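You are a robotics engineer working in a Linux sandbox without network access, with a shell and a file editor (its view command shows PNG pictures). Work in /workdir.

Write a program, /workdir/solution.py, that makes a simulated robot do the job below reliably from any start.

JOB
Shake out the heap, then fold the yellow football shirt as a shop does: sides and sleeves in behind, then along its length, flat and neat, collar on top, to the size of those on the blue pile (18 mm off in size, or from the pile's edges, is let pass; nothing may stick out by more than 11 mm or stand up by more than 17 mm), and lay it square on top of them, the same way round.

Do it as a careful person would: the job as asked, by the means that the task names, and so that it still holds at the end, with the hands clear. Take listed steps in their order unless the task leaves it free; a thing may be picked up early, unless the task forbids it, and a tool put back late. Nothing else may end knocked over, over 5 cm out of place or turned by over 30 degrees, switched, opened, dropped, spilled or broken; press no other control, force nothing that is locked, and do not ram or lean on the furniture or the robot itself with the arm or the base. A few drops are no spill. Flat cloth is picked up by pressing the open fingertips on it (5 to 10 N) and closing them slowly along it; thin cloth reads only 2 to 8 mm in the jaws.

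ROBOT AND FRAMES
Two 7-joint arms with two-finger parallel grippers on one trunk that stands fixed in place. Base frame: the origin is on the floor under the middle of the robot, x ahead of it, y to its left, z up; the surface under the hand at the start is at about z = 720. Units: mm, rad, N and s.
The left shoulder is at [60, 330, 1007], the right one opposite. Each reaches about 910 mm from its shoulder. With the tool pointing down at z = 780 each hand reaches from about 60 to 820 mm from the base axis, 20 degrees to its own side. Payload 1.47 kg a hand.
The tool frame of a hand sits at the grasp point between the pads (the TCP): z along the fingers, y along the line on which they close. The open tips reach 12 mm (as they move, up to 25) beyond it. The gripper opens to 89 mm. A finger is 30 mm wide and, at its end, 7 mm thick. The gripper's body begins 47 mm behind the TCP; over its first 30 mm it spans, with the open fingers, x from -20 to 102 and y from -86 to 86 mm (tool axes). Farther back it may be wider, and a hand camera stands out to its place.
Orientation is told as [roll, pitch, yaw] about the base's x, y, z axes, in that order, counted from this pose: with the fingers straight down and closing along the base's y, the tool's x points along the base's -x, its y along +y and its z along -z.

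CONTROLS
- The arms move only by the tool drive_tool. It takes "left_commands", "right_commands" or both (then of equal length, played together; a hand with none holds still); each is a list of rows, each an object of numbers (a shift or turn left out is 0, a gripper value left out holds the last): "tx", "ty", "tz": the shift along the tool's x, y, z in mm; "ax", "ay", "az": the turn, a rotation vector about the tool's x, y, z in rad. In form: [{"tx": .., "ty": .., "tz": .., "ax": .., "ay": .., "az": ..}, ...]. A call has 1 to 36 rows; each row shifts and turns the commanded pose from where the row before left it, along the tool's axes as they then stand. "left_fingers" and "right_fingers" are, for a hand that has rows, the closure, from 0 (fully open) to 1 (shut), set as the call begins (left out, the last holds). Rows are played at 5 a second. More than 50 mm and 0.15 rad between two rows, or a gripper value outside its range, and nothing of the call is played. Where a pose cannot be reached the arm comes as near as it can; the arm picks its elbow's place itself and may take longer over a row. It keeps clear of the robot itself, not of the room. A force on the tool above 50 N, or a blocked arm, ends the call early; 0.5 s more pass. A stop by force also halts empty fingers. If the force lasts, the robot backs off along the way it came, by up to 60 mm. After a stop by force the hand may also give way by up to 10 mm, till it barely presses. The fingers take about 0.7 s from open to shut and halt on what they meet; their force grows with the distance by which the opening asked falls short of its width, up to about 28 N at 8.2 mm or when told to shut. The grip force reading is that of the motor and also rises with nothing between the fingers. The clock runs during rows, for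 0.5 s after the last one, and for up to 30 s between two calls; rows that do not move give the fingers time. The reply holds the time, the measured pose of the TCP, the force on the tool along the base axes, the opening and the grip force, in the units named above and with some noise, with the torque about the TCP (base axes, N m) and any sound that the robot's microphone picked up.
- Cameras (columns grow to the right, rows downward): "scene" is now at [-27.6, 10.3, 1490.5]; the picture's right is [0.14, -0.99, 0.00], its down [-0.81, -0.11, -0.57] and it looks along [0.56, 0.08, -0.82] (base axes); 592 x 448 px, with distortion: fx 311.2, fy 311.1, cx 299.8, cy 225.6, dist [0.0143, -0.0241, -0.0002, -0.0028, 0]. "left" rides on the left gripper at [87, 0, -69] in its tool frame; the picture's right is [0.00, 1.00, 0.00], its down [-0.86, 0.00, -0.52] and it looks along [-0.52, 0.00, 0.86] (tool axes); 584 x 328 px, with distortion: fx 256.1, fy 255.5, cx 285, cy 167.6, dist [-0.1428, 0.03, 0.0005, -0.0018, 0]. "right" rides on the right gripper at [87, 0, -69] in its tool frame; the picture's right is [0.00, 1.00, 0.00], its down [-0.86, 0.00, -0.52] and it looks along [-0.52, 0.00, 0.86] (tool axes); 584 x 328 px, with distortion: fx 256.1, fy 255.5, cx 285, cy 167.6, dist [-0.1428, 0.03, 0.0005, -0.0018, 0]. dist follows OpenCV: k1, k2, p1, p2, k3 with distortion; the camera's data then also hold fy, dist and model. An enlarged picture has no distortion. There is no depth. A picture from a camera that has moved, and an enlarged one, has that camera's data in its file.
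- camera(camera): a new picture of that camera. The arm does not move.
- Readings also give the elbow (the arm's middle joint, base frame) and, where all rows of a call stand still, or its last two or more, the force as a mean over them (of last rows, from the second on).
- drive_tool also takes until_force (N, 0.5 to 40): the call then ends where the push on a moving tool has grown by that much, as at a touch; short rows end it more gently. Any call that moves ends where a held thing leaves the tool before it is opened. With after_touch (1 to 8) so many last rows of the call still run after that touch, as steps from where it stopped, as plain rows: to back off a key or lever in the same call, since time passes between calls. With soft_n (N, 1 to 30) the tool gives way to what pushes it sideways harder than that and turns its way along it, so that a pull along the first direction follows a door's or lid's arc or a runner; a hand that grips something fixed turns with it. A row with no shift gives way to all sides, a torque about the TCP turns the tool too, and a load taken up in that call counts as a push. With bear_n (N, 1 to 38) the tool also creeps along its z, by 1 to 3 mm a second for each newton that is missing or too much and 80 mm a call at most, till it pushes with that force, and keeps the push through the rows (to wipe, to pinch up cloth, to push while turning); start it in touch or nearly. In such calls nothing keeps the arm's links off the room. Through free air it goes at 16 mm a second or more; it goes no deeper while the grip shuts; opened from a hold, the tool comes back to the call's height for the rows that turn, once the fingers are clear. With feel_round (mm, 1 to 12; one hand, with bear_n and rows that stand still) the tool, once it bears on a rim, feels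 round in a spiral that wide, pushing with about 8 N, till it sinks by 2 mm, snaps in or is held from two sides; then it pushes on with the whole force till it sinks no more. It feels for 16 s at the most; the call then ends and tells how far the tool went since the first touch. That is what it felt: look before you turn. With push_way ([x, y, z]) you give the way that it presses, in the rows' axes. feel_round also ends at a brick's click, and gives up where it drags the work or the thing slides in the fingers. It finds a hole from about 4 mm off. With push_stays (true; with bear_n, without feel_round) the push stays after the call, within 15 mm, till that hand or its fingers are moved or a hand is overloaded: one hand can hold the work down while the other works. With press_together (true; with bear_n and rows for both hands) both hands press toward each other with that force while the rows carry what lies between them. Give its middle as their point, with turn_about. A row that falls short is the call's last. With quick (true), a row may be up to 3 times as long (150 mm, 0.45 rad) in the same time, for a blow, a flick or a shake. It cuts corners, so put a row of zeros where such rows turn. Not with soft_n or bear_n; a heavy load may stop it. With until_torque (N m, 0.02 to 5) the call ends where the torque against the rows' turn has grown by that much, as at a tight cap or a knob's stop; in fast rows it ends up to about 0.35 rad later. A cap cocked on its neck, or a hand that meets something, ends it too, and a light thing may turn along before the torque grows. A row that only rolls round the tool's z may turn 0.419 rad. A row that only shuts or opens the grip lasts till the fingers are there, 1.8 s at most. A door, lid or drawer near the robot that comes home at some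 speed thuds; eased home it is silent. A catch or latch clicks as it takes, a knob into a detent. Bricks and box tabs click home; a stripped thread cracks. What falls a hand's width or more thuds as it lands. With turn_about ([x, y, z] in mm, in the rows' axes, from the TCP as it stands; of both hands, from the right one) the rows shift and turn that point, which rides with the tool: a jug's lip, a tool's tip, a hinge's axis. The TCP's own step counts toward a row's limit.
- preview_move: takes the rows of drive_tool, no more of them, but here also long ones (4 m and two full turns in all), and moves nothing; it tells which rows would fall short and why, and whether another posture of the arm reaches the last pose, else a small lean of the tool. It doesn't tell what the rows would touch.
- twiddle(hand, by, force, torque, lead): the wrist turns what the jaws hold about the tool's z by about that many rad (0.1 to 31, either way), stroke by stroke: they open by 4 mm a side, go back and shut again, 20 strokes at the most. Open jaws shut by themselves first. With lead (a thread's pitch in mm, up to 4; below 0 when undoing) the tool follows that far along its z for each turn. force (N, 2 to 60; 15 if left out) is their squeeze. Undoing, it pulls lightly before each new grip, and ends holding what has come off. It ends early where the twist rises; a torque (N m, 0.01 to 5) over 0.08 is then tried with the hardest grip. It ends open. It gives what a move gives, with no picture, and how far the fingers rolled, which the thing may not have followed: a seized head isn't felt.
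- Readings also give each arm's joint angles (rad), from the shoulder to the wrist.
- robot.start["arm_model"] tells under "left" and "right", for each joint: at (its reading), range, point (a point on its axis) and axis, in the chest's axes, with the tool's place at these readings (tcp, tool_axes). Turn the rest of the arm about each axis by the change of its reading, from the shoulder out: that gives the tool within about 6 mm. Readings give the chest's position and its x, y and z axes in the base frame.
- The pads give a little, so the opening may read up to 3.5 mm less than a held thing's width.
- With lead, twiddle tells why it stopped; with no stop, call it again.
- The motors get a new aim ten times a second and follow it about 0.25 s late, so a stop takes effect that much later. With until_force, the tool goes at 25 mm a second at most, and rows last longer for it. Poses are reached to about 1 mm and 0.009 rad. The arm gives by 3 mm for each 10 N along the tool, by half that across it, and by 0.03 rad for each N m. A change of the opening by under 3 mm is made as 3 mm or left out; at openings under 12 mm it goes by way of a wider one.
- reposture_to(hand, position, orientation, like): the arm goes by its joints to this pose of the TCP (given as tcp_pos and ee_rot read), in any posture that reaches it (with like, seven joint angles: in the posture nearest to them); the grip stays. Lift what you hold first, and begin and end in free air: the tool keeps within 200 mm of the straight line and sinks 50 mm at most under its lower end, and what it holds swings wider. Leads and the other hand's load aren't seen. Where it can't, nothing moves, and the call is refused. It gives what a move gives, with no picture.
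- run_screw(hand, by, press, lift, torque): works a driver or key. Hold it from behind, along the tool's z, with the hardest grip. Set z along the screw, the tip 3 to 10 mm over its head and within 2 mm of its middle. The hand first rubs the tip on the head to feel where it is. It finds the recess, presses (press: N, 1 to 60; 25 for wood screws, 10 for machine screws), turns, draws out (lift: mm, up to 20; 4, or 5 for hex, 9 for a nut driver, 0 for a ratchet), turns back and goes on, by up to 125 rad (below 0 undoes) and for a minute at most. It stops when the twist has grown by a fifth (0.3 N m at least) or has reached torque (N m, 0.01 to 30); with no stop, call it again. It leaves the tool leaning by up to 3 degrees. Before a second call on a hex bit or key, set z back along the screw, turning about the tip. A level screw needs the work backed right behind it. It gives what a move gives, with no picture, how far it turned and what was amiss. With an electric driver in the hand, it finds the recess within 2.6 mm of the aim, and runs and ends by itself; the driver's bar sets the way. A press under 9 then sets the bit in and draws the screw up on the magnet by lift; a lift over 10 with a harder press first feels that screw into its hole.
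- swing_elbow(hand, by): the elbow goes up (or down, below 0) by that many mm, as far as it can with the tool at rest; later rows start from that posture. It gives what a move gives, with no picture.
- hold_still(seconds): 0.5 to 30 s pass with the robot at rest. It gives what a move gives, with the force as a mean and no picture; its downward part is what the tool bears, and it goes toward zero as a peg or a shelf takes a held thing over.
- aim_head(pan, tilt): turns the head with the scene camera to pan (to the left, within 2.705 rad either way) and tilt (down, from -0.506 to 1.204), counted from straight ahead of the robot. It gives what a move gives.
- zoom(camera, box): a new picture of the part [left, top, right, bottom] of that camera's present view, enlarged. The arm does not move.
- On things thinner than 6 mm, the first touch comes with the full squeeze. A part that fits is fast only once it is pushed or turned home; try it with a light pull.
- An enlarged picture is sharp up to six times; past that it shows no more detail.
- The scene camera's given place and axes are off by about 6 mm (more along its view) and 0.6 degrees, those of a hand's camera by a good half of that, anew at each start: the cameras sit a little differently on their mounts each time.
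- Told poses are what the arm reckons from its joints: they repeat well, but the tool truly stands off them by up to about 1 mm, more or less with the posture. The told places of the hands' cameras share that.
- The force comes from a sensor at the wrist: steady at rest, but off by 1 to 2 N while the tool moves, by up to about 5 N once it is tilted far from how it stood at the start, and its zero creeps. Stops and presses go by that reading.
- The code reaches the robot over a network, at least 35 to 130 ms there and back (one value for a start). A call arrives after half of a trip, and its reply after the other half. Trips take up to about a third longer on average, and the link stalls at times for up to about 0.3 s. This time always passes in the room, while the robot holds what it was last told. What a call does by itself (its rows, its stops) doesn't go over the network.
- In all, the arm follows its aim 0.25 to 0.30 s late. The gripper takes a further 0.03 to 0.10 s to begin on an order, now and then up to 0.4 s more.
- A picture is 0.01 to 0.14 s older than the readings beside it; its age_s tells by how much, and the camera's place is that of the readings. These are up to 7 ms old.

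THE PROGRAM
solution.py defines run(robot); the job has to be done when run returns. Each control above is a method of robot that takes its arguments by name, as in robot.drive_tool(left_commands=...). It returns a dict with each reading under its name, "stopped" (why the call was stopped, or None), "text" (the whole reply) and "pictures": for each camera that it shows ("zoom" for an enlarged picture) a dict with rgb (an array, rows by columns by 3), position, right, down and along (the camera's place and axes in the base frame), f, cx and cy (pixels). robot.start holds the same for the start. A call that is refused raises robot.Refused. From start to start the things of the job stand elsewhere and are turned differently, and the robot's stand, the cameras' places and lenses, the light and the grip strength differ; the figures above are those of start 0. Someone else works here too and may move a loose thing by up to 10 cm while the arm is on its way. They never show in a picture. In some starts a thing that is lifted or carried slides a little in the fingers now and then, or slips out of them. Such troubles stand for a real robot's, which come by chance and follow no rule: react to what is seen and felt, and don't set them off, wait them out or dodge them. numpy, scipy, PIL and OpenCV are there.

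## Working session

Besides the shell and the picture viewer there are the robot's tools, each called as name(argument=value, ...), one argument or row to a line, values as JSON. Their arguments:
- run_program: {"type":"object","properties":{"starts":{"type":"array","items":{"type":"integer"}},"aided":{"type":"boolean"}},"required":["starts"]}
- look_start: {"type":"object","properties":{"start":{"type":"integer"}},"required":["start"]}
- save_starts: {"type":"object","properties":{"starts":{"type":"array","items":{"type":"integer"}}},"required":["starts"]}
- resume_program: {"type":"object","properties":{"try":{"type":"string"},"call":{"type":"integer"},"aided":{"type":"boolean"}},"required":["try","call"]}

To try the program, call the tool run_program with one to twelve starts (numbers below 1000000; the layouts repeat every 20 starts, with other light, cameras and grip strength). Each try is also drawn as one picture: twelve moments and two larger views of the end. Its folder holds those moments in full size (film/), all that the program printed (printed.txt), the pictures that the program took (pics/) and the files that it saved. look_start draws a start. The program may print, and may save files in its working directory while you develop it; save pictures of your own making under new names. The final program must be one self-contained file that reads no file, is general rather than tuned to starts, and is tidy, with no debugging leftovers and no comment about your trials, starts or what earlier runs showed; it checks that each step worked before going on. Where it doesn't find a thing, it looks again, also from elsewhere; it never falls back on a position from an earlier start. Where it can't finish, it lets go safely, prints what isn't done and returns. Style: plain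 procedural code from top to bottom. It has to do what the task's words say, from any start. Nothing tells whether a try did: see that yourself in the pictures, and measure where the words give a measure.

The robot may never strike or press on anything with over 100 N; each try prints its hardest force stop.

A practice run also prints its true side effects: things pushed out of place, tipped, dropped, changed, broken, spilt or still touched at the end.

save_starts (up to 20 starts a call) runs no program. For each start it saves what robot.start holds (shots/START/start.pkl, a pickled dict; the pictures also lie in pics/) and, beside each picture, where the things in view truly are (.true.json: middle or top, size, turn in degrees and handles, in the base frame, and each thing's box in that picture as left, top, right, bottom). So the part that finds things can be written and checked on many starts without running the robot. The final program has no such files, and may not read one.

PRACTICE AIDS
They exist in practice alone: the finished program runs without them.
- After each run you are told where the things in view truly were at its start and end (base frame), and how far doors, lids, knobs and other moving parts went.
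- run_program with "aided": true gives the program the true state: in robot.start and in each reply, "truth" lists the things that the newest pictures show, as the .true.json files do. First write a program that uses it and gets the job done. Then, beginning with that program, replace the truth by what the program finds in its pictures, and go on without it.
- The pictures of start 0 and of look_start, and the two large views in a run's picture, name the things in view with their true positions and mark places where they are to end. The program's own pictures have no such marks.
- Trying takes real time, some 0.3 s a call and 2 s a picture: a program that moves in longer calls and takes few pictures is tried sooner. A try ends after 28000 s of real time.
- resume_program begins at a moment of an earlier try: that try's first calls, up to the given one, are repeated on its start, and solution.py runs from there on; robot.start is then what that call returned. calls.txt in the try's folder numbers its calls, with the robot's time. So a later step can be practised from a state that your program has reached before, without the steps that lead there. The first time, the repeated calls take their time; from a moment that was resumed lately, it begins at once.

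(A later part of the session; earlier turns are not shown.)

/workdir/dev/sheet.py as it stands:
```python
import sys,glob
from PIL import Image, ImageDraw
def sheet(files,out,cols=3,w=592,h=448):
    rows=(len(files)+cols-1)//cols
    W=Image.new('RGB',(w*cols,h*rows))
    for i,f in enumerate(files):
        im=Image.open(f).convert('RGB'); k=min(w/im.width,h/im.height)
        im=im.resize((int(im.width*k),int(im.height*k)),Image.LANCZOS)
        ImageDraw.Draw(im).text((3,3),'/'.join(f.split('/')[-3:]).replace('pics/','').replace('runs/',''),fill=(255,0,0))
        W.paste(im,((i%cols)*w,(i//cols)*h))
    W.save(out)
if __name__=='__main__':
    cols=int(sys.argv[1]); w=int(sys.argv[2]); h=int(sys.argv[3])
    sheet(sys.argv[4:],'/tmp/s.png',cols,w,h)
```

```bash
cd /workdir/dev; for r in ../runs/045_*; do echo "== $r"; grep -hE "^(look|state|taut|fit|held|crosswise|MISSED|PUT|fold|packet|faults|on pile|REFUSED)" $r/log.txt | sed -e 's/call [0-9]* //' -e 's/number/n/' -e 's/state //' -e 's/area //' -e "s/'//g" -e 's/crosswise \([01]\) ((\[[^]]*\]), (\[[^]]*\])) \[[^]]*\]/CW\1/' | tr '\n' ' ' | sed -e 's/look/\n/g' | cut -c1-170; echo; done
```

```text
== ../runs/045_start20

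 1 t 7.0 heap 28784.0 n 352.0 
 2 t 31.1 lifted 51220.0 n 584.0 
 3 t 60.3 drawn 64920.0 n 0.0 taut 524.870 4.4 
 4 t 96.5 away 133984.0 n 0.0 fit 0.889 541.731 held [(sleeve, -1), (hem, 1)] free [(sleeve, 1)] taut 553.563 5.0 
 5 t 138.7 crosswise 106684.0 n 2148.0 CW0 [-12.73 306.47] misfit 85.440 [(2884.0), (4556.0)] taut 564 0.8 
 6 t 173.3 away 109492.0 n 2008.0 fit 0.923 555.251 held [(sleeve, -1), (hem, 1)] free [(sleeve, 1)] taut 546 5.9 
 7 t 216.4 crosswise 110580.0 n 0.0 CW0 [  0.31 325.4 ] misfit 79.120 [(7188.0), (1720.0)] taut 564 1.4 
 8 t 251.7 away 122200.0 n 0.0 fit 0.921 560.330 held [(sleeve, -1), (hem, 1)] free [(sleeve, 1)] taut 558 4.799 
 9 t 294.2 crosswise 110720.0 n 0.0 CW0 [  0.5  326.83] misfit 72.249 [(3656.0), (3944.0)] 
 10 t 322.1 crosswise 165760.0 n 0.0 CW0 [-11.21 465.66] misfit 10.0 [(6480.0), (6236.0)] 
 11 t 325.4 fold 1 tip ((259.158), (368.615)) edge 158.816 line 94 98.053 neck [-12.43 465.35] 
 12 t 348.6 fold -1 tip ((-218.644), (354.439)) edge -141.803 line -49.296 -59.097 neck [ 38.78 463.21] 
 13 t 371.4 MISSED [0.0, 5.2] 
 14 t 388.9 MISSED [0.0, 5.5] 
 15 t 407.6 MISSED [0.0, 3.3] 
 16 t 430.9 heap 85364.0 n 0.0 
 17 t 453.2 lifted 68424.0 n 764.0 
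 18 t 478.4 drawn 61808.0 n 0.0 taut 564 3.800 
 19 t 514.1 away 75896.0 n 0.0 fit 0.727 545.584 held [] free [] 
 20 t 543.1 drawn 78868.0 n 0.0 taut 557.085 4.5 
 21 t 581.6 away 98448.0 n 0.0 fit 0.931 537.327 held [(hem, -1)] free [(sleeve, 1), (sleeve, -1), (hem, 1)] 
 22 t 607.9 drawn 57148.0 n 256.0 taut 549.686 5.3 
 23 t 642.9 away 73012.0 n 0.0 fit 0.720 547.350 held [] free [] 
 24 t 665.3 drawn 62320.0 n 0.0 taut 564 1.7 
 25 t 700.1 away 123272.0 n 0.0 fit 0.930 552.053 held [(sleeve, -1), (hem, 1)] free [(sleeve, 1)] taut 550 4.7 

== ../runs/045_start22

 1 t 7.2 heap 28188.0 n 212.0 
 2 t 33.3 lifted 54528.0 n 116.0 
 3 t 56.6 drawn 66336.0 n 0.0 taut 564 3.400 
 4 t 94.9 away 69780.0 n 452.0 fit 0.696 542.707 held [] free [] 
 5 t 125.4 drawn 66532.0 n 0.0 taut 552.894 4.3 
 6 t 166.0 away 124732.0 n 204.0 fit 0.924 541.785 held [(sleeve, 1), (hem, -1)] free [(sleeve, -1)] taut 550 5.399 
 7 t 211.0 crosswise 104712.0 n 0.0 CW1 [  9.43 308.06] misfit 84.0 [(1236.0), (7292.0)] taut 564 2.5 
 8 t 246.6 away 114876.0 n 0.0 fit 0.929 547.891 held [(sleeve, -1), (hem, 1)] free [(sleeve, 1)] taut 538 4.0 
 9 t 291.4 crosswise 104676.0 n 0.0 CW1 [ -1.36 299.97] misfit 86.648 [(7756.0), (1712.0)] taut 564 1.199 
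 10 t 330.3 away 118668.0 n 0.0 fit 0.922 545.595 held [(sleeve, -1), (hem, 1)] free [(sleeve, 1)] taut 550 5.600 
 11 t 373.1 crosswise 96756.0 n 0.0 CW1 [-25.53 281.44] misfit 99.317 [(2584.0), (4900.0)] taut 564 1.4 
 12 t 414.0 away 116304.0 n 0.0 fit 0.929 548.267 held [(sleeve, -1), (hem, 1)] free [(sleeve, 1)] taut 550 4.5 
 13 t 458.1 crosswise 101164.0 n 0.0 CW1 [ -0.73 289.3 ] misfit 93.145 [(6264.0), (1660.0)] taut 564 1.500 
 14 t 495.1 away 114196.0 n 0.0 fit 0.932 550.017 held [(sleeve, -1), (hem, 1)] free [(sleeve, 1)] taut 550 5.899 
 15 t 536.8 crosswise 94316.0 n 0.0 CW1 [ -9.57 268.44] misfit 102.0 [(3052.0), (4488.0)] taut 564 1.499 
 16 t 578.1 away 115260.0 n 0.0 fit 0.917 548.531 held [(sleeve, -1), (hem, 1)] free [(sleeve, 1)] taut 550 5.2 
 17 t 621.5 crosswise 101736.0 n 0.0 CW1 [ 39.42 290.03] misfit 95.015 [(7420.0), (2176.0)] taut 564 2.1 
 18 t 660.6 away 116372.0 n 0.0 fit 0.934 544.261 held [(sleeve, -1), (hem, 1)] free [(sleeve, 1)] taut 550 4.600 
 19 t 701.2 crosswise 97008.0 n 0.0 CW1 [ -0.49 284.66] misfit 94.021 [(3508.0), (3732.0)] 

== ../runs/045_start25

 1 t 6.8 heap 29588.0 n 0.0 
 2 t 31.7 lifted 48448.0 n 0.0 
 3 t 54.1 drawn 43504.0 n 1388.0 
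 4 t 77.7 drawn 55652.0 n 292.0 taut 469.864 4.7 
 5 t 110.0 away 107008.0 n 372.0 fit 0.934 466.915 held [] free [(sleeve, 1), (sleeve, -1), (hem, 1), (hem, -1)] 
 6 t 135.1 drawn 62916.0 n 1868.0 taut 564 1.2 
 7 t 168.5 away 116064.0 n 1952.0 fit 0.939 558.022 held [(sleeve, -1), (hem, 1)] free [(sleeve, 1)] taut 550 5.800 
 8 t 211.1 crosswise 105908.0 n 0.0 CW1 [ -0.83 313.15] misfit 82.873 [(7192.0), (1684.0)] taut 564 3.2 
 9 t 248.1 away 116524.0 n 0.0 fit 0.955 547.566 held [(sleeve, -1), (hem, 1)] free [(sleeve, 1)] taut 550 4.1 
 10 t 290.4 crosswise 100452.0 n 0.0 CW1 [ 33.38 290.85] misfit 94.762 [(8308.0), (2444.0)] 
 11 t 313.8 crosswise 110288.0 n 0.0 CW1 [ 36.91 321.11] misfit 78.102 [(9280.0), (1580.0)] MISSED [33.5, 34.0] 
 12 t 326.4 crosswise 110324.0 n 0.0 CW1 [ 15.84 322.44] misfit 75.286 [(7144.0), (2636.0)] MISSED [34.3, 34.0] 
 13 t 338.4 crosswise 110212.0 n 0.0 CW1 [ 15.83 322.29] misfit 75.286 [(7152.0), (2620.0)] taut 564 1.799 
 14 t 378.6 away 117012.0 n 0.0 fit 0.931 562.010 held [(sleeve, -1), (hem, 1)] free [(sleeve, 1)] taut 550 4.6 
 15 t 419.9 crosswise 107480.0 n 0.0 CW1 [ 32.81 309.06] misfit 84.593 [(9216.0), (2584.0)] 
 16 t 443.3 crosswise 119296.0 n 0.0 CW1 [ 30.9  338.43] misfit 69.426 [(9684.0), (1872.0)] MISSED [34.0, 34.0] 
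 17 t 456.9 crosswise 119180.0 n 0.0 CW1 [ 35.6  339.54] misfit 69.426 [(9596.0), (1896.0)] MISSED [33.5, 34.0] 
 18 t 469.3 crosswise 119244.0 n 0.0 CW1 [ 32.48 338.59] misfit 69.570 [(9604.0), (1908.0)] taut 564 2.4 
 19 t 507.4 away 116480.0 n 0.0 fit 0.929 565.437 held [(sleeve, -1), (hem, 1)] free [(sleeve, 1)] taut 550 5.0 
 20 t 548.0 crosswise 106924.0 n 0.0 CW1 [ -0.81 302.36] misfit 86.533 [(8716.0), (1844.0)] taut 564 1.900 
 21 t 586.8 away 116760.0 n 0.0 fit 0.941 560.457 held [(sleeve, -1), (hem, 1)] free [(sleeve, 1)] taut 550 5.699 
 22 t 629.5 crosswise 104608.0 n 0.0 CW1 [ 29.5  303.65] misfit 87.931 [(7900.0), (3012.0)] MISSED [0.0, 7.6] 
 23 t 654.4 crosswise 103436.0 n 0.0 CW1 [ 31.89 299.15] misfit 90.354 [(7820.0), (2652.0)] 
 24 t 679.6 crosswise 110488.0 n 0.0 CW1 [ 22.23 318.73] misfit 78.102 [(9984.0), (1988.0)] 

== ../runs/045_start26

 1 t 7.3 heap 28636.0 n 0.0 
 2 t 39.1 lifted 44616.0 n 0.0 
 3 t 65.2 drawn 60220.0 n 0.0 taut 564 1.499 
 4 t 104.2 away 120596.0 n 0.0 fit 0.931 552.015 held [(sleeve, 1), (hem, -1)] free [(sleeve, -1)] taut 536.783 4.6 
 5 t 149.8 crosswise 100784.0 n 0.0 CW0 [-15.38 279.58] misfit 96.767 [(3592.0), (3848.0)] taut 564 3.300 
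 6 t 190.1 away 114844.0 n 0.0 fit 0.930 548.757 held [(sleeve, -1), (hem, 1)] free [(sleeve, 1)] taut 550 6.0 
 7 t 234.2 crosswise 109604.0 n 0.0 CW0 [ -1.06 323.65] misfit 73.756 [(3432.0), (4380.0)] 
 8 t 260.5 crosswise 161856.0 n 0.0 CW0 [-10.81 467.56] misfit 12.165 [(5380.0), (5864.0)] 
 9 t 264.1 fold 1 tip ((252.040), (367.196)) edge 145.144 line 94 99.579 neck [-10.53 467.08] 
 10 t 292.9 fold -1 tip ((-213.529), (355.142)) edge -127.723 line -56.702 -60.737 neck [ 41.45 464.3 ] 
 11 t 322.0 
 12 t 356.8 packet (([488.52, 387.11]), ([0.04, 1.  ])) [(197.928), (256.470)] on pile [ 0.71 -3.71 -2.5  15.27] bulge [1.86 3.56] strays -9.728 faults [] 

== ../runs/045_start27

 1 t 6.8 heap 29796.0 n 0.0 
 2 t 35.9 lifted 48424.0 n 0.0 
 3 t 60.6 drawn 63752.0 n 1756.0 taut 471.611 4.600 
 4 t 97.7 away 104180.0 n 2236.0 fit 0.870 486.905 held [] free [(sleeve, 1), (hem, 1), (hem, -1)] 
 5 t 123.6 drawn 60388.0 n 716.0 taut 564 4.2 
 6 t 159.7 away 120104.0 n 1264.0 fit 0.939 539.839 held [(sleeve, -1), (hem, 1)] free [(sleeve, 1)] taut 546.363 5.5 
 7 t 197.7 crosswise 102168.0 n 2352.0 CW1 [ 12.33 298.66] misfit 90.354 [(6588.0), (3100.0)] taut 564 2.6 
 8 t 235.1 away 115376.0 n 2068.0 fit 0.936 561.212 held [(sleeve, -1), (hem, 1)] free [(sleeve, 1)] taut 538 5.0 
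 9 t 271.1 crosswise 107868.0 n 0.0 CW1 [ -2.29 318.66] misfit 80.622 [(6852.0), (1752.0)] taut 564 2.100 
 10 t 308.4 away 120604.0 n 0.0 fit 0.942 551.928 held [(sleeve, -1), (hem, 1)] free [(sleeve, 1)] taut 550 5.0 
 11 t 349.2 crosswise 107576.0 n 0.0 CW1 [ 39.36 306.37] misfit 88.022 [(8224.0), (2196.0)] 
 12 t 377.0 crosswise 119552.0 n 0.0 CW1 [-15.22 341.01] misfit 70.767 [(4756.0), (3924.0)] taut 564 3.1 
 13 t 410.6 away 121496.0 n 0.0 fit 0.940 554.159 held [(sleeve, -1), (hem, 1)] free [(sleeve, 1)] taut 558 5.1 
 14 t 450.4 crosswise 105284.0 n 0.0 CW1 [ 19.53 301.97] misfit 88.362 [(8452.0), (2112.0)] MISSED [0.0, 6.0] 
 15 t 473.5 crosswise 104484.0 n 0.0 CW1 [ 31.96 300.88] misfit 89.822 [(8324.0), (2516.0)] MISSED [0.0, 6.9] 
 16 t 496.5 crosswise 104116.0 n 0.0 CW1 [ 29.87 301.27] misfit 88.022 [(8124.0), (2532.0)] MISSED [0.0, 6.0] 
 17 t 516.1 crosswise 104572.0 n 0.0 CW1 [ 28.05 303.75] misfit 86.764 [(7912.0), (2544.0)] taut 564 2.0 
 18 t 556.5 away 118368.0 n 0.0 fit 0.942 555.547 held [(sleeve, -1), (hem, 1)] free [(sleeve, 1)] taut 550 4.300 
 19 t 595.4 crosswise 99644.0 n 0.0 CW1 [ 30.78 291.69] misfit 93.637 [(8976.0), (2476.0)] 
 20 t 621.3 crosswise 106856.0 n 0.0 CW1 [  2.79 301.47] misfit 88.566 [(7572.0), (2016.0)] MISSED [34.0, 33.6] 
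 21 t 633.4 crosswise 106792.0 n 0.0 CW1 [  1.81 301.48] misfit 88.566 [(7612.0), (2072.0)] MISSED [33.6, 33.6] 
 22 t 648.8 crosswise 106784.0 n 0.0 CW1 [  2.43 301.54] misfit 88.566 [(7664.0), (2076.0)] taut 564 3.8 
 23 t 686.5 away 120304.0 n 0.0 fit 0.928 570.163 held [(sleeve, -1), (hem, 1)] free [(sleeve, 1)] taut 550 5.6 

== ../runs/045_start29

 1 t 7.6 heap 29432.0 n 0.0 MISSED [0.0] 
 2 t 24.8 heap 29992.0 n 0.0 
 3 t 55.6 lifted 58844.0 n 436.0 
 4 t 82.7 drawn 73068.0 n 896.0 taut 564 3.6 
 5 t 126.3 away 124136.0 n 0.0 fit 0.928 547.591 held [(sleeve, 1), (hem, -1)] free [(sleeve, -1)] MISSED [33.4, 33.8] 
 6 t 140.5 away 124268.0 n 0.0 fit 0.927 547.781 held [(sleeve, 1), (hem, -1)] free [(sleeve, -1)] MISSED [33.4, 33.8] 
 7 t 153.9 away 124244.0 n 0.0 fit 0.924 547.335 held [(sleeve, 1), (hem, -1)] free [(sleeve, -1)] MISSED [33.4, 33.4] 
 8 t 166.8 away 124228.0 n 0.0 
 9 t 192.9 drawn 69116.0 n 1188.0 taut 564 1.300 
 10 t 231.2 away 121616.0 n 0.0 fit 0.940 549.847 held [(sleeve, 1), (hem, -1)] free [(sleeve, -1)] taut 558 4.300 
 11 t 278.3 crosswise 105752.0 n 2208.0 CW0 [  2.11 302.55] misfit 84.970 [(3464.0), (3048.0)] taut 564 2.0 
 12 t 317.6 away 117980.0 n 2052.0 fit 0.932 555.806 held [(sleeve, -1), (hem, 1)] free [(sleeve, 1)] taut 558 5.7 
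 13 t 361.1 crosswise 109252.0 n 0.0 CW0 [  0.49 324.55] misfit 80.324 [(6028.0), (2112.0)] MISSED [0.0, 1.9] 
 14 t 380.9 crosswise 109200.0 n 0.0 CW0 [ -3.28 319.69] misfit 79.699 [(6836.0), (1856.0)] taut 564 1.299 
 15 t 419.5 away 120040.0 n 0.0 fit 0.937 552.683 held [(sleeve, -1), (hem, 1)] free [(sleeve, 1)] taut 558 5.800 
 16 t 460.5 crosswise 100864.0 n 0.0 CW0 [ -3.09 285.04] misfit 94.339 [(7076.0), (1412.0)] taut 564 1.199 
 17 t 498.7 away 119392.0 n 0.0 fit 0.936 542.799 held [(sleeve, -1), (hem, 1)] free [(sleeve, 1)] taut 550 4.3 
 18 t 540.8 crosswise 112792.0 n 0.0 CW0 [ -5.11 328.58] misfit 72.027 [(3476.0), (4656.0)] MISSED [0.0, 5.3] 
 19 t 565.3 crosswise 110524.0 n 0.0 CW0 [ -9.48 320.6 ] misfit 76.550 [(3064.0), (4576.0)] MISSED [0.0, 4.9] 
 20 t 590.9 crosswise 109952.0 n 0.0 CW0 [ -9.39 318.74] misfit 77.201 [(3004.0), (4560.0)] 
 21 t 615.0 crosswise 164548.0 n 0.0 CW0 [-16.33 463.48] misfit 13.416 [(5540.0), (7120.0)] 
 22 t 618.3 fold 1 tip ((251.893), (356.673)) edge 162.998 line 94 93.342 neck [-18.32 462.55] 
 23 t 642.1 fold -1 tip ((-229.350), (359.516)) edge -134.215 line -51.498 -70.031 neck [ 24.58 466.25] MISSED [0.0, 4.6] 
 24 t 667.2 fold -1 tip ((-226.051), (358.763)) edge -130.348 line -52.561 -72.396 neck [ 21.59 468.85] 
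 25 t 691.8 MISSED [0.0, 3.0] REFUSED it found no way there; nothing moved 
 26 t 711.0 

== ../runs/045_start30

 1 t 7.1 heap 29440.0 n 0.0 
 2 t 39.4 lifted 60596.0 n 0.0 
 3 t 65.6 drawn 72212.0 n 0.0 taut 564 1.800 
 4 t 104.7 away 110572.0 n 0.0 fit 0.913 572.060 held [(sleeve, 1), (hem, -1)] free [(sleeve, -1)] taut 550 4.9 
 5 t 148.0 crosswise 110228.0 n 2328.0 CW0 [  2.68 312.4 ] misfit 80.049 [(3860.0), (3928.0)] taut 564 3.600 
 6 t 191.3 away 108644.0 n 1992.0 fit 0.953 553.087 held [(sleeve, -1), (hem, 1)] free [(sleeve, 1)] taut 524.104 4.100 
 7 t 237.4 crosswise 118676.0 n 0.0 CW0 [  8.55 345.5 ] misfit 64.560 [(4152.0), (3808.0)] MISSED [3.1, 0.0] 
 8 t 262.5 crosswise 118348.0 n 0.0 CW0 [  0.52 338.93] misfit 66.272 [(3888.0), (4052.0)] MISSED [2.9, 0.0] 
 9 t 284.0 crosswise 119648.0 n 0.0 CW0 [  0.48 341.74] misfit 65.115 [(4144.0), (4084.0)] 
 10 t 312.6 crosswise 168076.0 n 0.0 CW0 [-12.16 463.54] misfit 12.649 [(6828.0), (6452.0)] 
 11 t 316.5 fold 1 tip ((253.449), (380.523)) edge 175.736 line 94 96.553 neck [-14.31 462.47] 
 12 t 346.2 fold -1 tip ((-224.132), (361.880)) edge -133.880 line -49.911 -66.180 neck [ 31.92 469.14] MISSED [0.0, 3.1] 
 13 t 368.3 fold -1 tip ((-223.260), (358.785)) edge -128.617 line -50.617 -69.105 neck [ 28.41 472.62] MISSED [0.0, 4.1] 
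 14 t 392.5 fold -1 tip ((-222.988), (353.971)) edge -125.713 line -51.723 -70.527 neck [ 26.63 473.19] MISSED [0.0, 4.3] 
 15 t 417.9 heap 128968.0 n 0.0 
 16 t 443.5 lifted 62200.0 n 0.0 
 17 t 470.7 drawn 55028.0 n 0.0 taut 558 4.2 
 18 t 511.3 away 92680.0 n 0.0 fit 0.845 541.644 held [(sleeve, -1)] free [(sleeve, 1), (hem, 1), (hem, -1)] 
 19 t 538.1 drawn 58236.0 n 1444.0 taut 529.892 4.1 
 20 t 578.0 away 144248.0 n 2148.0 fit 0.846 529.393 held [(sleeve, 1), (sleeve, -1)] free [(hem, 1), (hem, -1)] taut 550 4.699 
 21 t 622.3 crosswise 102272.0 n 0.0 CW0 [-11.55 276.01] misfit 96.0 [(2944.0), (3716.0)] taut 564 0.900 
 22 t 661.5 away 116356.0 n 0.0 fit 0.928 559.229 held [(sleeve, -1), (hem, 1)] free [(sleeve, 1)] taut 550 5.5 
 23 t 707.3 crosswise 110180.0 n 0.0 CW0 [ -6.2  324.56] misfit 75.286 [(2900.0), (4172.0)] 

== ../runs/045_start33

 1 t 6.7 heap 29132.0 n 0.0 
 2 t 34.5 lifted 45308.0 n 0.0 
 3 t 64.7 drawn 66368.0 n 0.0 taut 558 4.300 
 4 t 103.7 away 119380.0 n 0.0 fit 0.941 554.477 held [(sleeve, 1), (hem, -1)] free [(sleeve, -1)] taut 550 5.300 
 5 t 148.5 crosswise 106936.0 n 0.0 CW0 [ -6.56 294.37] misfit 87.931 [(4232.0), (4348.0)] 
 6 t 175.0 crosswise 162368.0 n 0.0 CW0 [ -9.34 444.26] misfit 16.0 [(6104.0), (6216.0)] taut 564 2.1 
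 7 t 210.6 away 118396.0 n 0.0 fit 0.942 554.060 held [(sleeve, -1), (hem, 1)] free [(sleeve, 1)] taut 558 5.6 
 8 t 252.2 crosswise 110532.0 n 0.0 CW0 [ 13.33 322.65] misfit 75.709 [(4296.0), (3044.0)] 
 9 t 281.4 crosswise 115684.0 n 0.0 CW0 [ -6.99 332.74] misfit 73.348 [(4236.0), (3824.0)] MISSED [33.6, 34.0] 
 10 t 293.1 crosswise 115784.0 n 0.0 CW0 [ -8.66 332.56] misfit 73.430 [(4196.0), (3876.0)] MISSED [33.6, 34.0] 
 11 t 305.4 crosswise 115780.0 n 0.0 CW0 [ -7.01 332.73] misfit 73.348 [(4276.0), (3836.0)] taut 564 1.5 
 12 t 340.1 away 117576.0 n 0.0 fit 0.939 559.602 held [(sleeve, -1), (hem, 1)] free [(sleeve, 1)] taut 538 4.7 
 13 t 385.0 crosswise 115312.0 n 0.0 CW0 [  5.56 334.05] misfit 68.731 [(3232.0), (4164.0)] MISSED [0.0, 6.8] 
 14 t 410.2 crosswise 113944.0 n 0.0 CW0 [  2.11 324.01] misfit 74.242 [(3200.0), (4188.0)] MISSED [0.0, 6.8] 
 15 t 433.1 crosswise 113476.0 n 0.0 CW0 [  1.33 324.03] misfit 74.108 [(3192.0), (4200.0)] 
 16 t 464.0 crosswise 169620.0 n 0.0 CW0 [ -9.98 470.45] misfit 12.806 [(5772.0), (7392.0)] 
 17 t 467.3 fold 1 tip ((255.158), (366.930)) edge 172.576 line 94 100.392 neck [ -9.51 470.16] 
 18 t 495.6 fold -1 tip ((-225.061), (368.192)) edge -138.961 line -50.427 -61.859 neck [ 38.09 468.17] 
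 19 t 520.5 
 20 t 557.4 packet (([495.11, 387.32]), ([0.02, 1.  ])) [(195.441), (273.465)] 
 21 t 560.6 heap 49496.0 n 1176.0 
 22 t 586.2 lifted 43508.0 n 0.0 
 23 t 614.0 drawn 58928.0 n 0.0 taut 564 2.4 
 24 t 653.0 away 110680.0 n 0.0 fit 0.899 570.975 held [(sleeve, -1), (hem, 1)] free [(sleeve, 1)] taut 557.400 5.800 
 25 t 695.9 crosswise 106132.0 n 2184.0 CW0 [-16.08 299.85] misfit 88.204 [(2804.0), (5332.0)] taut 564 2.0 

== ../runs/045_start35

 1 t 7.4 heap 28572.0 n 292.0 
 2 t 30.9 lifted 50944.0 n 932.0 
 3 t 58.4 drawn 59676.0 n 1888.0 taut 564 2.900 
 4 t 97.6 away 124392.0 n 0.0 fit 0.929 565.956 held [(sleeve, -1), (hem, 1)] free [(sleeve, 1)] taut 558 5.0 
 5 t 142.7 crosswise 102252.0 n 2152.0 CW0 [ -2.39 291.53] misfit 90.354 [(3388.0), (3540.0)] taut 564 1.999 
 6 t 185.0 away 114684.0 n 2088.0 fit 0.947 563.335 held [(sleeve, -1), (hem, 1)] free [(sleeve, 1)] taut 538 4.300 
 7 t 226.1 crosswise 112744.0 n 0.0 CW0 [  0.21 321.94] misfit 79.624 [(6872.0), (2460.0)] 
 8 t 254.6 crosswise 165400.0 n 0.0 CW0 [ -8.74 457.75] misfit 16.970 [(6744.0), (6328.0)] taut 564 1.500 
 9 t 291.6 away 116120.0 n 0.0 fit 0.914 550.609 held [(sleeve, -1), (hem, 1)] free [(sleeve, 1)] taut 550 4.6 
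 10 t 339.2 crosswise 110932.0 n 0.0 CW0 [ -2.18 319.84] misfit 76.105 [(4016.0), (4020.0)] 
 11 t 369.5 crosswise 167560.0 n 0.0 CW0 [ -9.6 466.9] misfit 12.649 [(6756.0), (6856.0)] 
 12 t 373.1 fold 1 tip ((260.656), (374.543)) edge 173.360 line 94 98.752 neck [-11.56 466.71] 
 13 t 396.0 fold -1 tip ((-223.996), (366.110)) edge -136.434 line -50.355 -64.170 neck [ 34.17 468.69] MISSED [0.0, 2.6] 
 14 t 414.5 fold -1 tip ((-229.035), (372.429)) edge -134.431 line -51.796 -65.522 neck [ 31.93 474.48] MISSED [0.0, 3.2] 
 15 t 438.1 fold -1 tip ((-230.083), (374.389)) edge -131.196 line -52.415 -65.390 neck [ 31.8  477.17] MISSED [0.0, 3.2] 
 16 t 456.6 heap 132708.0 n 0.0 MISSED [0.0] 
 17 t 473.6 heap 132676.0 n 0.0 
 18 t 505.5 lifted 62388.0 n 0.0 
 19 t 532.3 drawn 55172.0 n 0.0 taut 546.797 4.699 
 20 t 576.3 away 49684.0 n 0.0 fit 0.493 545.545 held [] free [] 
 21 t 603.3 drawn 58172.0 n 0.0 taut 526.047 4.2 
 22 t 645.3 away 92720.0 n 2080.0 fit 0.907 504.255 held [(sleeve, 1)] free [(sleeve, -1), (hem, 1), (hem, -1)] 
 23 t 669.7 drawn 65616.0 n 0.0 taut 539.371 4.499 
 24 t 709.3 away 102844.0 n 0.0 fit 0.897 521.097 held [(sleeve, -1)] free [(sleeve, 1), (hem, 1), (hem, -1)] 

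== ../runs/045_start37

 1 t 7.2 heap 28592.0 n 152.0 
 2 t 32.9 lifted 45000.0 n 0.0 
 3 t 57.1 drawn 63256.0 n 0.0 taut 564 3.8 
 4 t 90.5 away 102936.0 n 840.0 fit 0.926 548.576 held [(hem, 1)] free [(sleeve, 1), (sleeve, -1), (hem, -1)] 
 5 t 114.4 drawn 69456.0 n 0.0 taut 554.190 4.300 
 6 t 152.2 away 133460.0 n 0.0 fit 0.939 552.209 held [(sleeve, 1), (sleeve, -1)] free [(hem, 1), (hem, -1)] taut 564 3.999 
 7 t 197.8 crosswise 110012.0 n 2308.0 CW0 [-11.68 312.43] misfit 80.993 [(3788.0), (4256.0)] taut 564 1.700 
 8 t 239.2 away 114604.0 n 1824.0 fit 0.942 566.670 held [(sleeve, -1), (hem, 1)] free [(sleeve, 1)] taut 538 4.5 
 9 t 283.4 crosswise 119980.0 n 0.0 CW0 [  4.22 339.65] misfit 66.0 [(5028.0), (4184.0)] 
 10 t 311.6 crosswise 161988.0 n 0.0 CW0 [-12.72 462.6 ] misfit 17.888 [(4100.0), (6052.0)] taut 564 1.499 
 11 t 349.5 away 119836.0 n 0.0 fit 0.927 557.875 held [(sleeve, -1), (hem, 1)] free [(sleeve, 1)] taut 558 4.3 
 12 t 393.1 crosswise 105216.0 n 0.0 CW0 [-18.17 300.66] misfit 90.354 [(2476.0), (5776.0)] taut 564 1.6 
 13 t 435.8 away 120664.0 n 0.0 fit 0.921 553.353 held [(sleeve, -1), (hem, 1)] free [(sleeve, 1)] taut 550 4.5 
 14 t 479.8 crosswise 113464.0 n 0.0 CW0 [  1.64 327.95] misfit 72.498 [(3820.0), (4124.0)] MISSED [0.0, 3.7] 
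 15 t 502.7 crosswise 111248.0 n 0.0 CW0 [ -2.93 316.76] misfit 78.0 [(3724.0), (3988.0)] 
 16 t 530.6 crosswise 116060.0 n 0.0 CW0 [  6.97 335.67] misfit 68.264 [(5240.0), (3232.0)] MISSED [34.0, 34.0] 
 17 t 545.1 crosswise 115992.0 n 0.0 CW0 [  7.11 335.67] misfit 68.410 [(5220.0), (3208.0)] taut 564 1.6 
 18 t 584.4 away 122876.0 n 0.0 fit 0.935 559.541 held [(sleeve, -1), (hem, 1)] free [(sleeve, 1)] taut 558 4.5 
 19 t 625.4 crosswise 104240.0 n 0.0 CW0 [  3.61 298.41] misfit 88.294 [(1440.0), (7648.0)] taut 564 1.999 
 20 t 665.6 away 120216.0 n 0.0 fit 0.942 560.534 held [(sleeve, -1), (hem, 1)] free [(sleeve, 1)] taut 558 5.3 
 21 t 710.5 crosswise 111676.0 n 0.0 CW0 [ -0.62 319.67] misfit 76.236 [(3896.0), (4184.0)] 

== ../runs/045_start38

 1 t 7.3 heap 29436.0 n 360.0 
 2 t 32.2 lifted 55444.0 n 156.0 
 3 t 58.6 drawn 65592.0 n 0.0 taut 564 1.5 
 4 t 103.9 away 118120.0 n 0.0 fit 0.914 568.420 held [(sleeve, -1), (hem, 1)] free [(sleeve, 1)] taut 558 4.1 
 5 t 146.7 crosswise 97080.0 n 2172.0 CW0 [ 18.73 269.75] misfit 99.297 [(3044.0), (3000.0)] taut 564 1.5 
 6 t 184.8 away 122980.0 n 2136.0 fit 0.938 560.672 held [(sleeve, -1), (hem, 1)] free [(sleeve, 1)] taut 550 5.1 
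 7 t 228.1 crosswise 102116.0 n 0.0 CW0 [  0.61 291.96] misfit 93.637 [(8836.0), (2400.0)] taut 564 0.799 
 8 t 268.4 away 125896.0 n 0.0 fit 0.927 557.342 held [(sleeve, -1), (hem, 1)] free [(sleeve, 1)] taut 564 3.599 
 9 t 310.1 crosswise 104480.0 n 0.0 CW0 [ 36.26 305.  ] misfit 88.566 [(8500.0), (2272.0)] 
 10 t 338.1 crosswise 116916.0 n 0.0 CW0 [ 36.5  336.93] misfit 72.801 [(10984.0), (1712.0)] MISSED [33.6, 33.3] 
 11 t 351.4 crosswise 116948.0 n 0.0 CW0 [ 36.07 337.28] misfit 72.801 [(10932.0), (1744.0)] MISSED [33.3, 33.3] 
 12 t 366.2 crosswise 116908.0 n 0.0 CW0 [ 35.77 336.99] misfit 72.111 [(10896.0), (1732.0)] taut 564 1.200 
 13 t 402.8 away 122188.0 n 0.0 fit 0.931 555.760 held [(sleeve, -1), (hem, 1)] free [(sleeve, 1)] taut 558 5.499 
 14 t 448.1 crosswise 105020.0 n 0.0 CW0 [ -7.15 305.72] misfit 84.214 [(3552.0), (4600.0)] 
 15 t 473.5 crosswise 113356.0 n 0.0 CW0 [  9.96 318.96] misfit 78.638 [(11248.0), (1544.0)] MISSED [33.9, 33.9] 
 16 t 487.3 crosswise 113500.0 n 0.0 CW0 [  9.72 319.18] misfit 78.714 [(11300.0), (1544.0)] MISSED [33.6, 33.9] 
 17 t 500.8 crosswise 113460.0 n 0.0 CW0 [  9.59 318.83] misfit 78.102 [(11088.0), (1664.0)] taut 564 1.300 
 18 t 535.5 away 123088.0 n 0.0 fit 0.929 556.534 held [(sleeve, -1), (hem, 1)] free [(sleeve, 1)] taut 558 5.000 
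 19 t 581.8 crosswise 111348.0 n 0.0 CW0 [ 22.38 320.51] misfit 79.624 [(5180.0), (3404.0)] 
 20 t 612.4 crosswise 169328.0 n 0.0 CW0 [ -3.37 470.96] misfit 10.770 [(6640.0), (7184.0)] 
 21 t 616.0 fold 1 tip ((261.222), (370.603)) edge 164.178 line 94 105.011 neck [ -3.74 470.98] 
 22 t 639.9 fold -1 tip ((-234.900), (356.104)) edge -145.369 line -44.087 -64.080 neck [ 29.12 471.35] MISSED [0.0, 3.9] 
 23 t 659.5 fold -1 tip ((-234.379), (355.809)) edge -138.830 line -43.607 -65.481 neck [ 26.94 473.46] 
 24 t 689.5 

== ../runs/045_start39

 1 t 7.2 heap 29600.0 n 544.0 
 2 t 30.9 lifted 51048.0 n 1832.0 
 3 t 60.0 drawn 59916.0 n 0.0 taut 543.389 5.8 
 4 t 94.8 away 121168.0 n 0.0 fit 0.899 527.170 held [(sleeve, 1), (sleeve, -1)] free [(hem, 1), (hem, -1)] taut 550 4.899 
 5 t 137.3 crosswise 97484.0 n 2408.0 CW0 [ 35.78 279.84] misfit 97.529 [(7488.0), (2224.0)] taut 564 2.5 
 6 t 180.7 away 109184.0 n 2112.0 fit 0.935 546.061 held [(sleeve, -1), (hem, 1)] free [(sleeve, 1)] taut 526.170 5.1 
 7 t 220.0 crosswise 107472.0 n 0.0 CW0 [  0.08 316.93] misfit 83.546 [(5040.0), (2392.0)] taut 564 3.0 
 8 t 263.9 away 114252.0 n 0.0 fit 0.930 548.012 held [(sleeve, -1), (hem, 1)] free [(sleeve, 1)] taut 545.708 5.6 
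 9 t 310.2 crosswise 104600.0 n 0.0 CW0 [ 28.31 306.61] misfit 86.579 [(8292.0), (2052.0)] 
 10 t 335.7 crosswise 106028.0 n 0.0 CW0 [ 36.86 308.37] misfit 84.899 [(7604.0), (1184.0)] taut 564 2.600 
 11 t 377.9 away 117192.0 n 0.0 fit 0.943 553.574 held [(sleeve, -1), (hem, 1)] free [(sleeve, 1)] taut 550 6.0 
 12 t 420.8 crosswise 101640.0 n 0.0 CW0 [ 25.05 294.99] misfit 90.553 [(7396.0), (2380.0)] 
 13 t 451.1 crosswise 108584.0 n 0.0 CW0 [ 35.9  317.86] misfit 82.219 [(9216.0), (1328.0)] MISSED [34.3, 34.1] 
 14 t 463.8 crosswise 108648.0 n 0.0 CW0 [ 33.61 318.98] misfit 82.219 [(9112.0), (1424.0)] MISSED [33.6, 34.1] 
 15 t 477.7 crosswise 108696.0 n 0.0 CW0 [ 35.24 318.02] misfit 82.873 [(9232.0), (1356.0)] taut 564 1.499 
 16 t 511.4 away 114580.0 n 0.0 fit 0.927 558.554 held [(sleeve, -1), (hem, 1)] free [(sleeve, 1)] taut 550 4.9 
 17 t 553.2 crosswise 111112.0 n 0.0 CW0 [  0.46 327.09] misfit 72.443 [(3908.0), (3924.0)] MISSED [2.4, 0.0] 
 18 t 574.0 crosswise 108968.0 n 0.0 CW0 [ 16.27 318.63] misfit 78.102 [(4528.0), (3244.0)] 
 19 t 602.7 crosswise 166100.0 n 0.0 CW0 [ -4.58 467.5 ] misfit 12.0 [(6236.0), (6736.0)] 
 20 t 605.9 fold 1 tip ((256.998), (372.944)) edge 161.930 line 94 103.166 neck [ -6.04 467.08] 
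 21 t 629.0 fold -1 tip ((-225.265), (358.952)) edge -136.872 line -50.850 -62.920 neck [ 34.78 469.62] MISSED [0.0, 3.6] 
 22 t 648.2 fold -1 tip ((-225.260), (356.400)) edge -134.218 line -51.149 -63.325 neck [ 34.26 470.94] MISSED [0.0, 6.5] 
 23 t 669.9 fold -1 tip ((-221.264), (365.058)) edge -133.036 line -52.112 -65.619 neck [ 31.21 472.93] MISSED [0.0, 2.9] 
 24 t 688.0 heap 131836.0 n 0.0 
 25 t 716.5 lifted 73016.0 n 1144.0 
```

```bash
cd /workdir/dev; R=../runs/045_start; python3 sheet.py 5 400 298 ${R}20/m{05,07,09,10}.png ${R}22/m07.png ${R}25/m{08,10,11}.png ${R}26/m{05,07}.png ${R}27/m{11,12}.png ${R}33/m{05,06,08,09}.png ${R}35/m{07,08}.png ${R}37/m{09,10,15,16}.png ${R}38/m{14,15,19}.png
```

```text
(no output)
```

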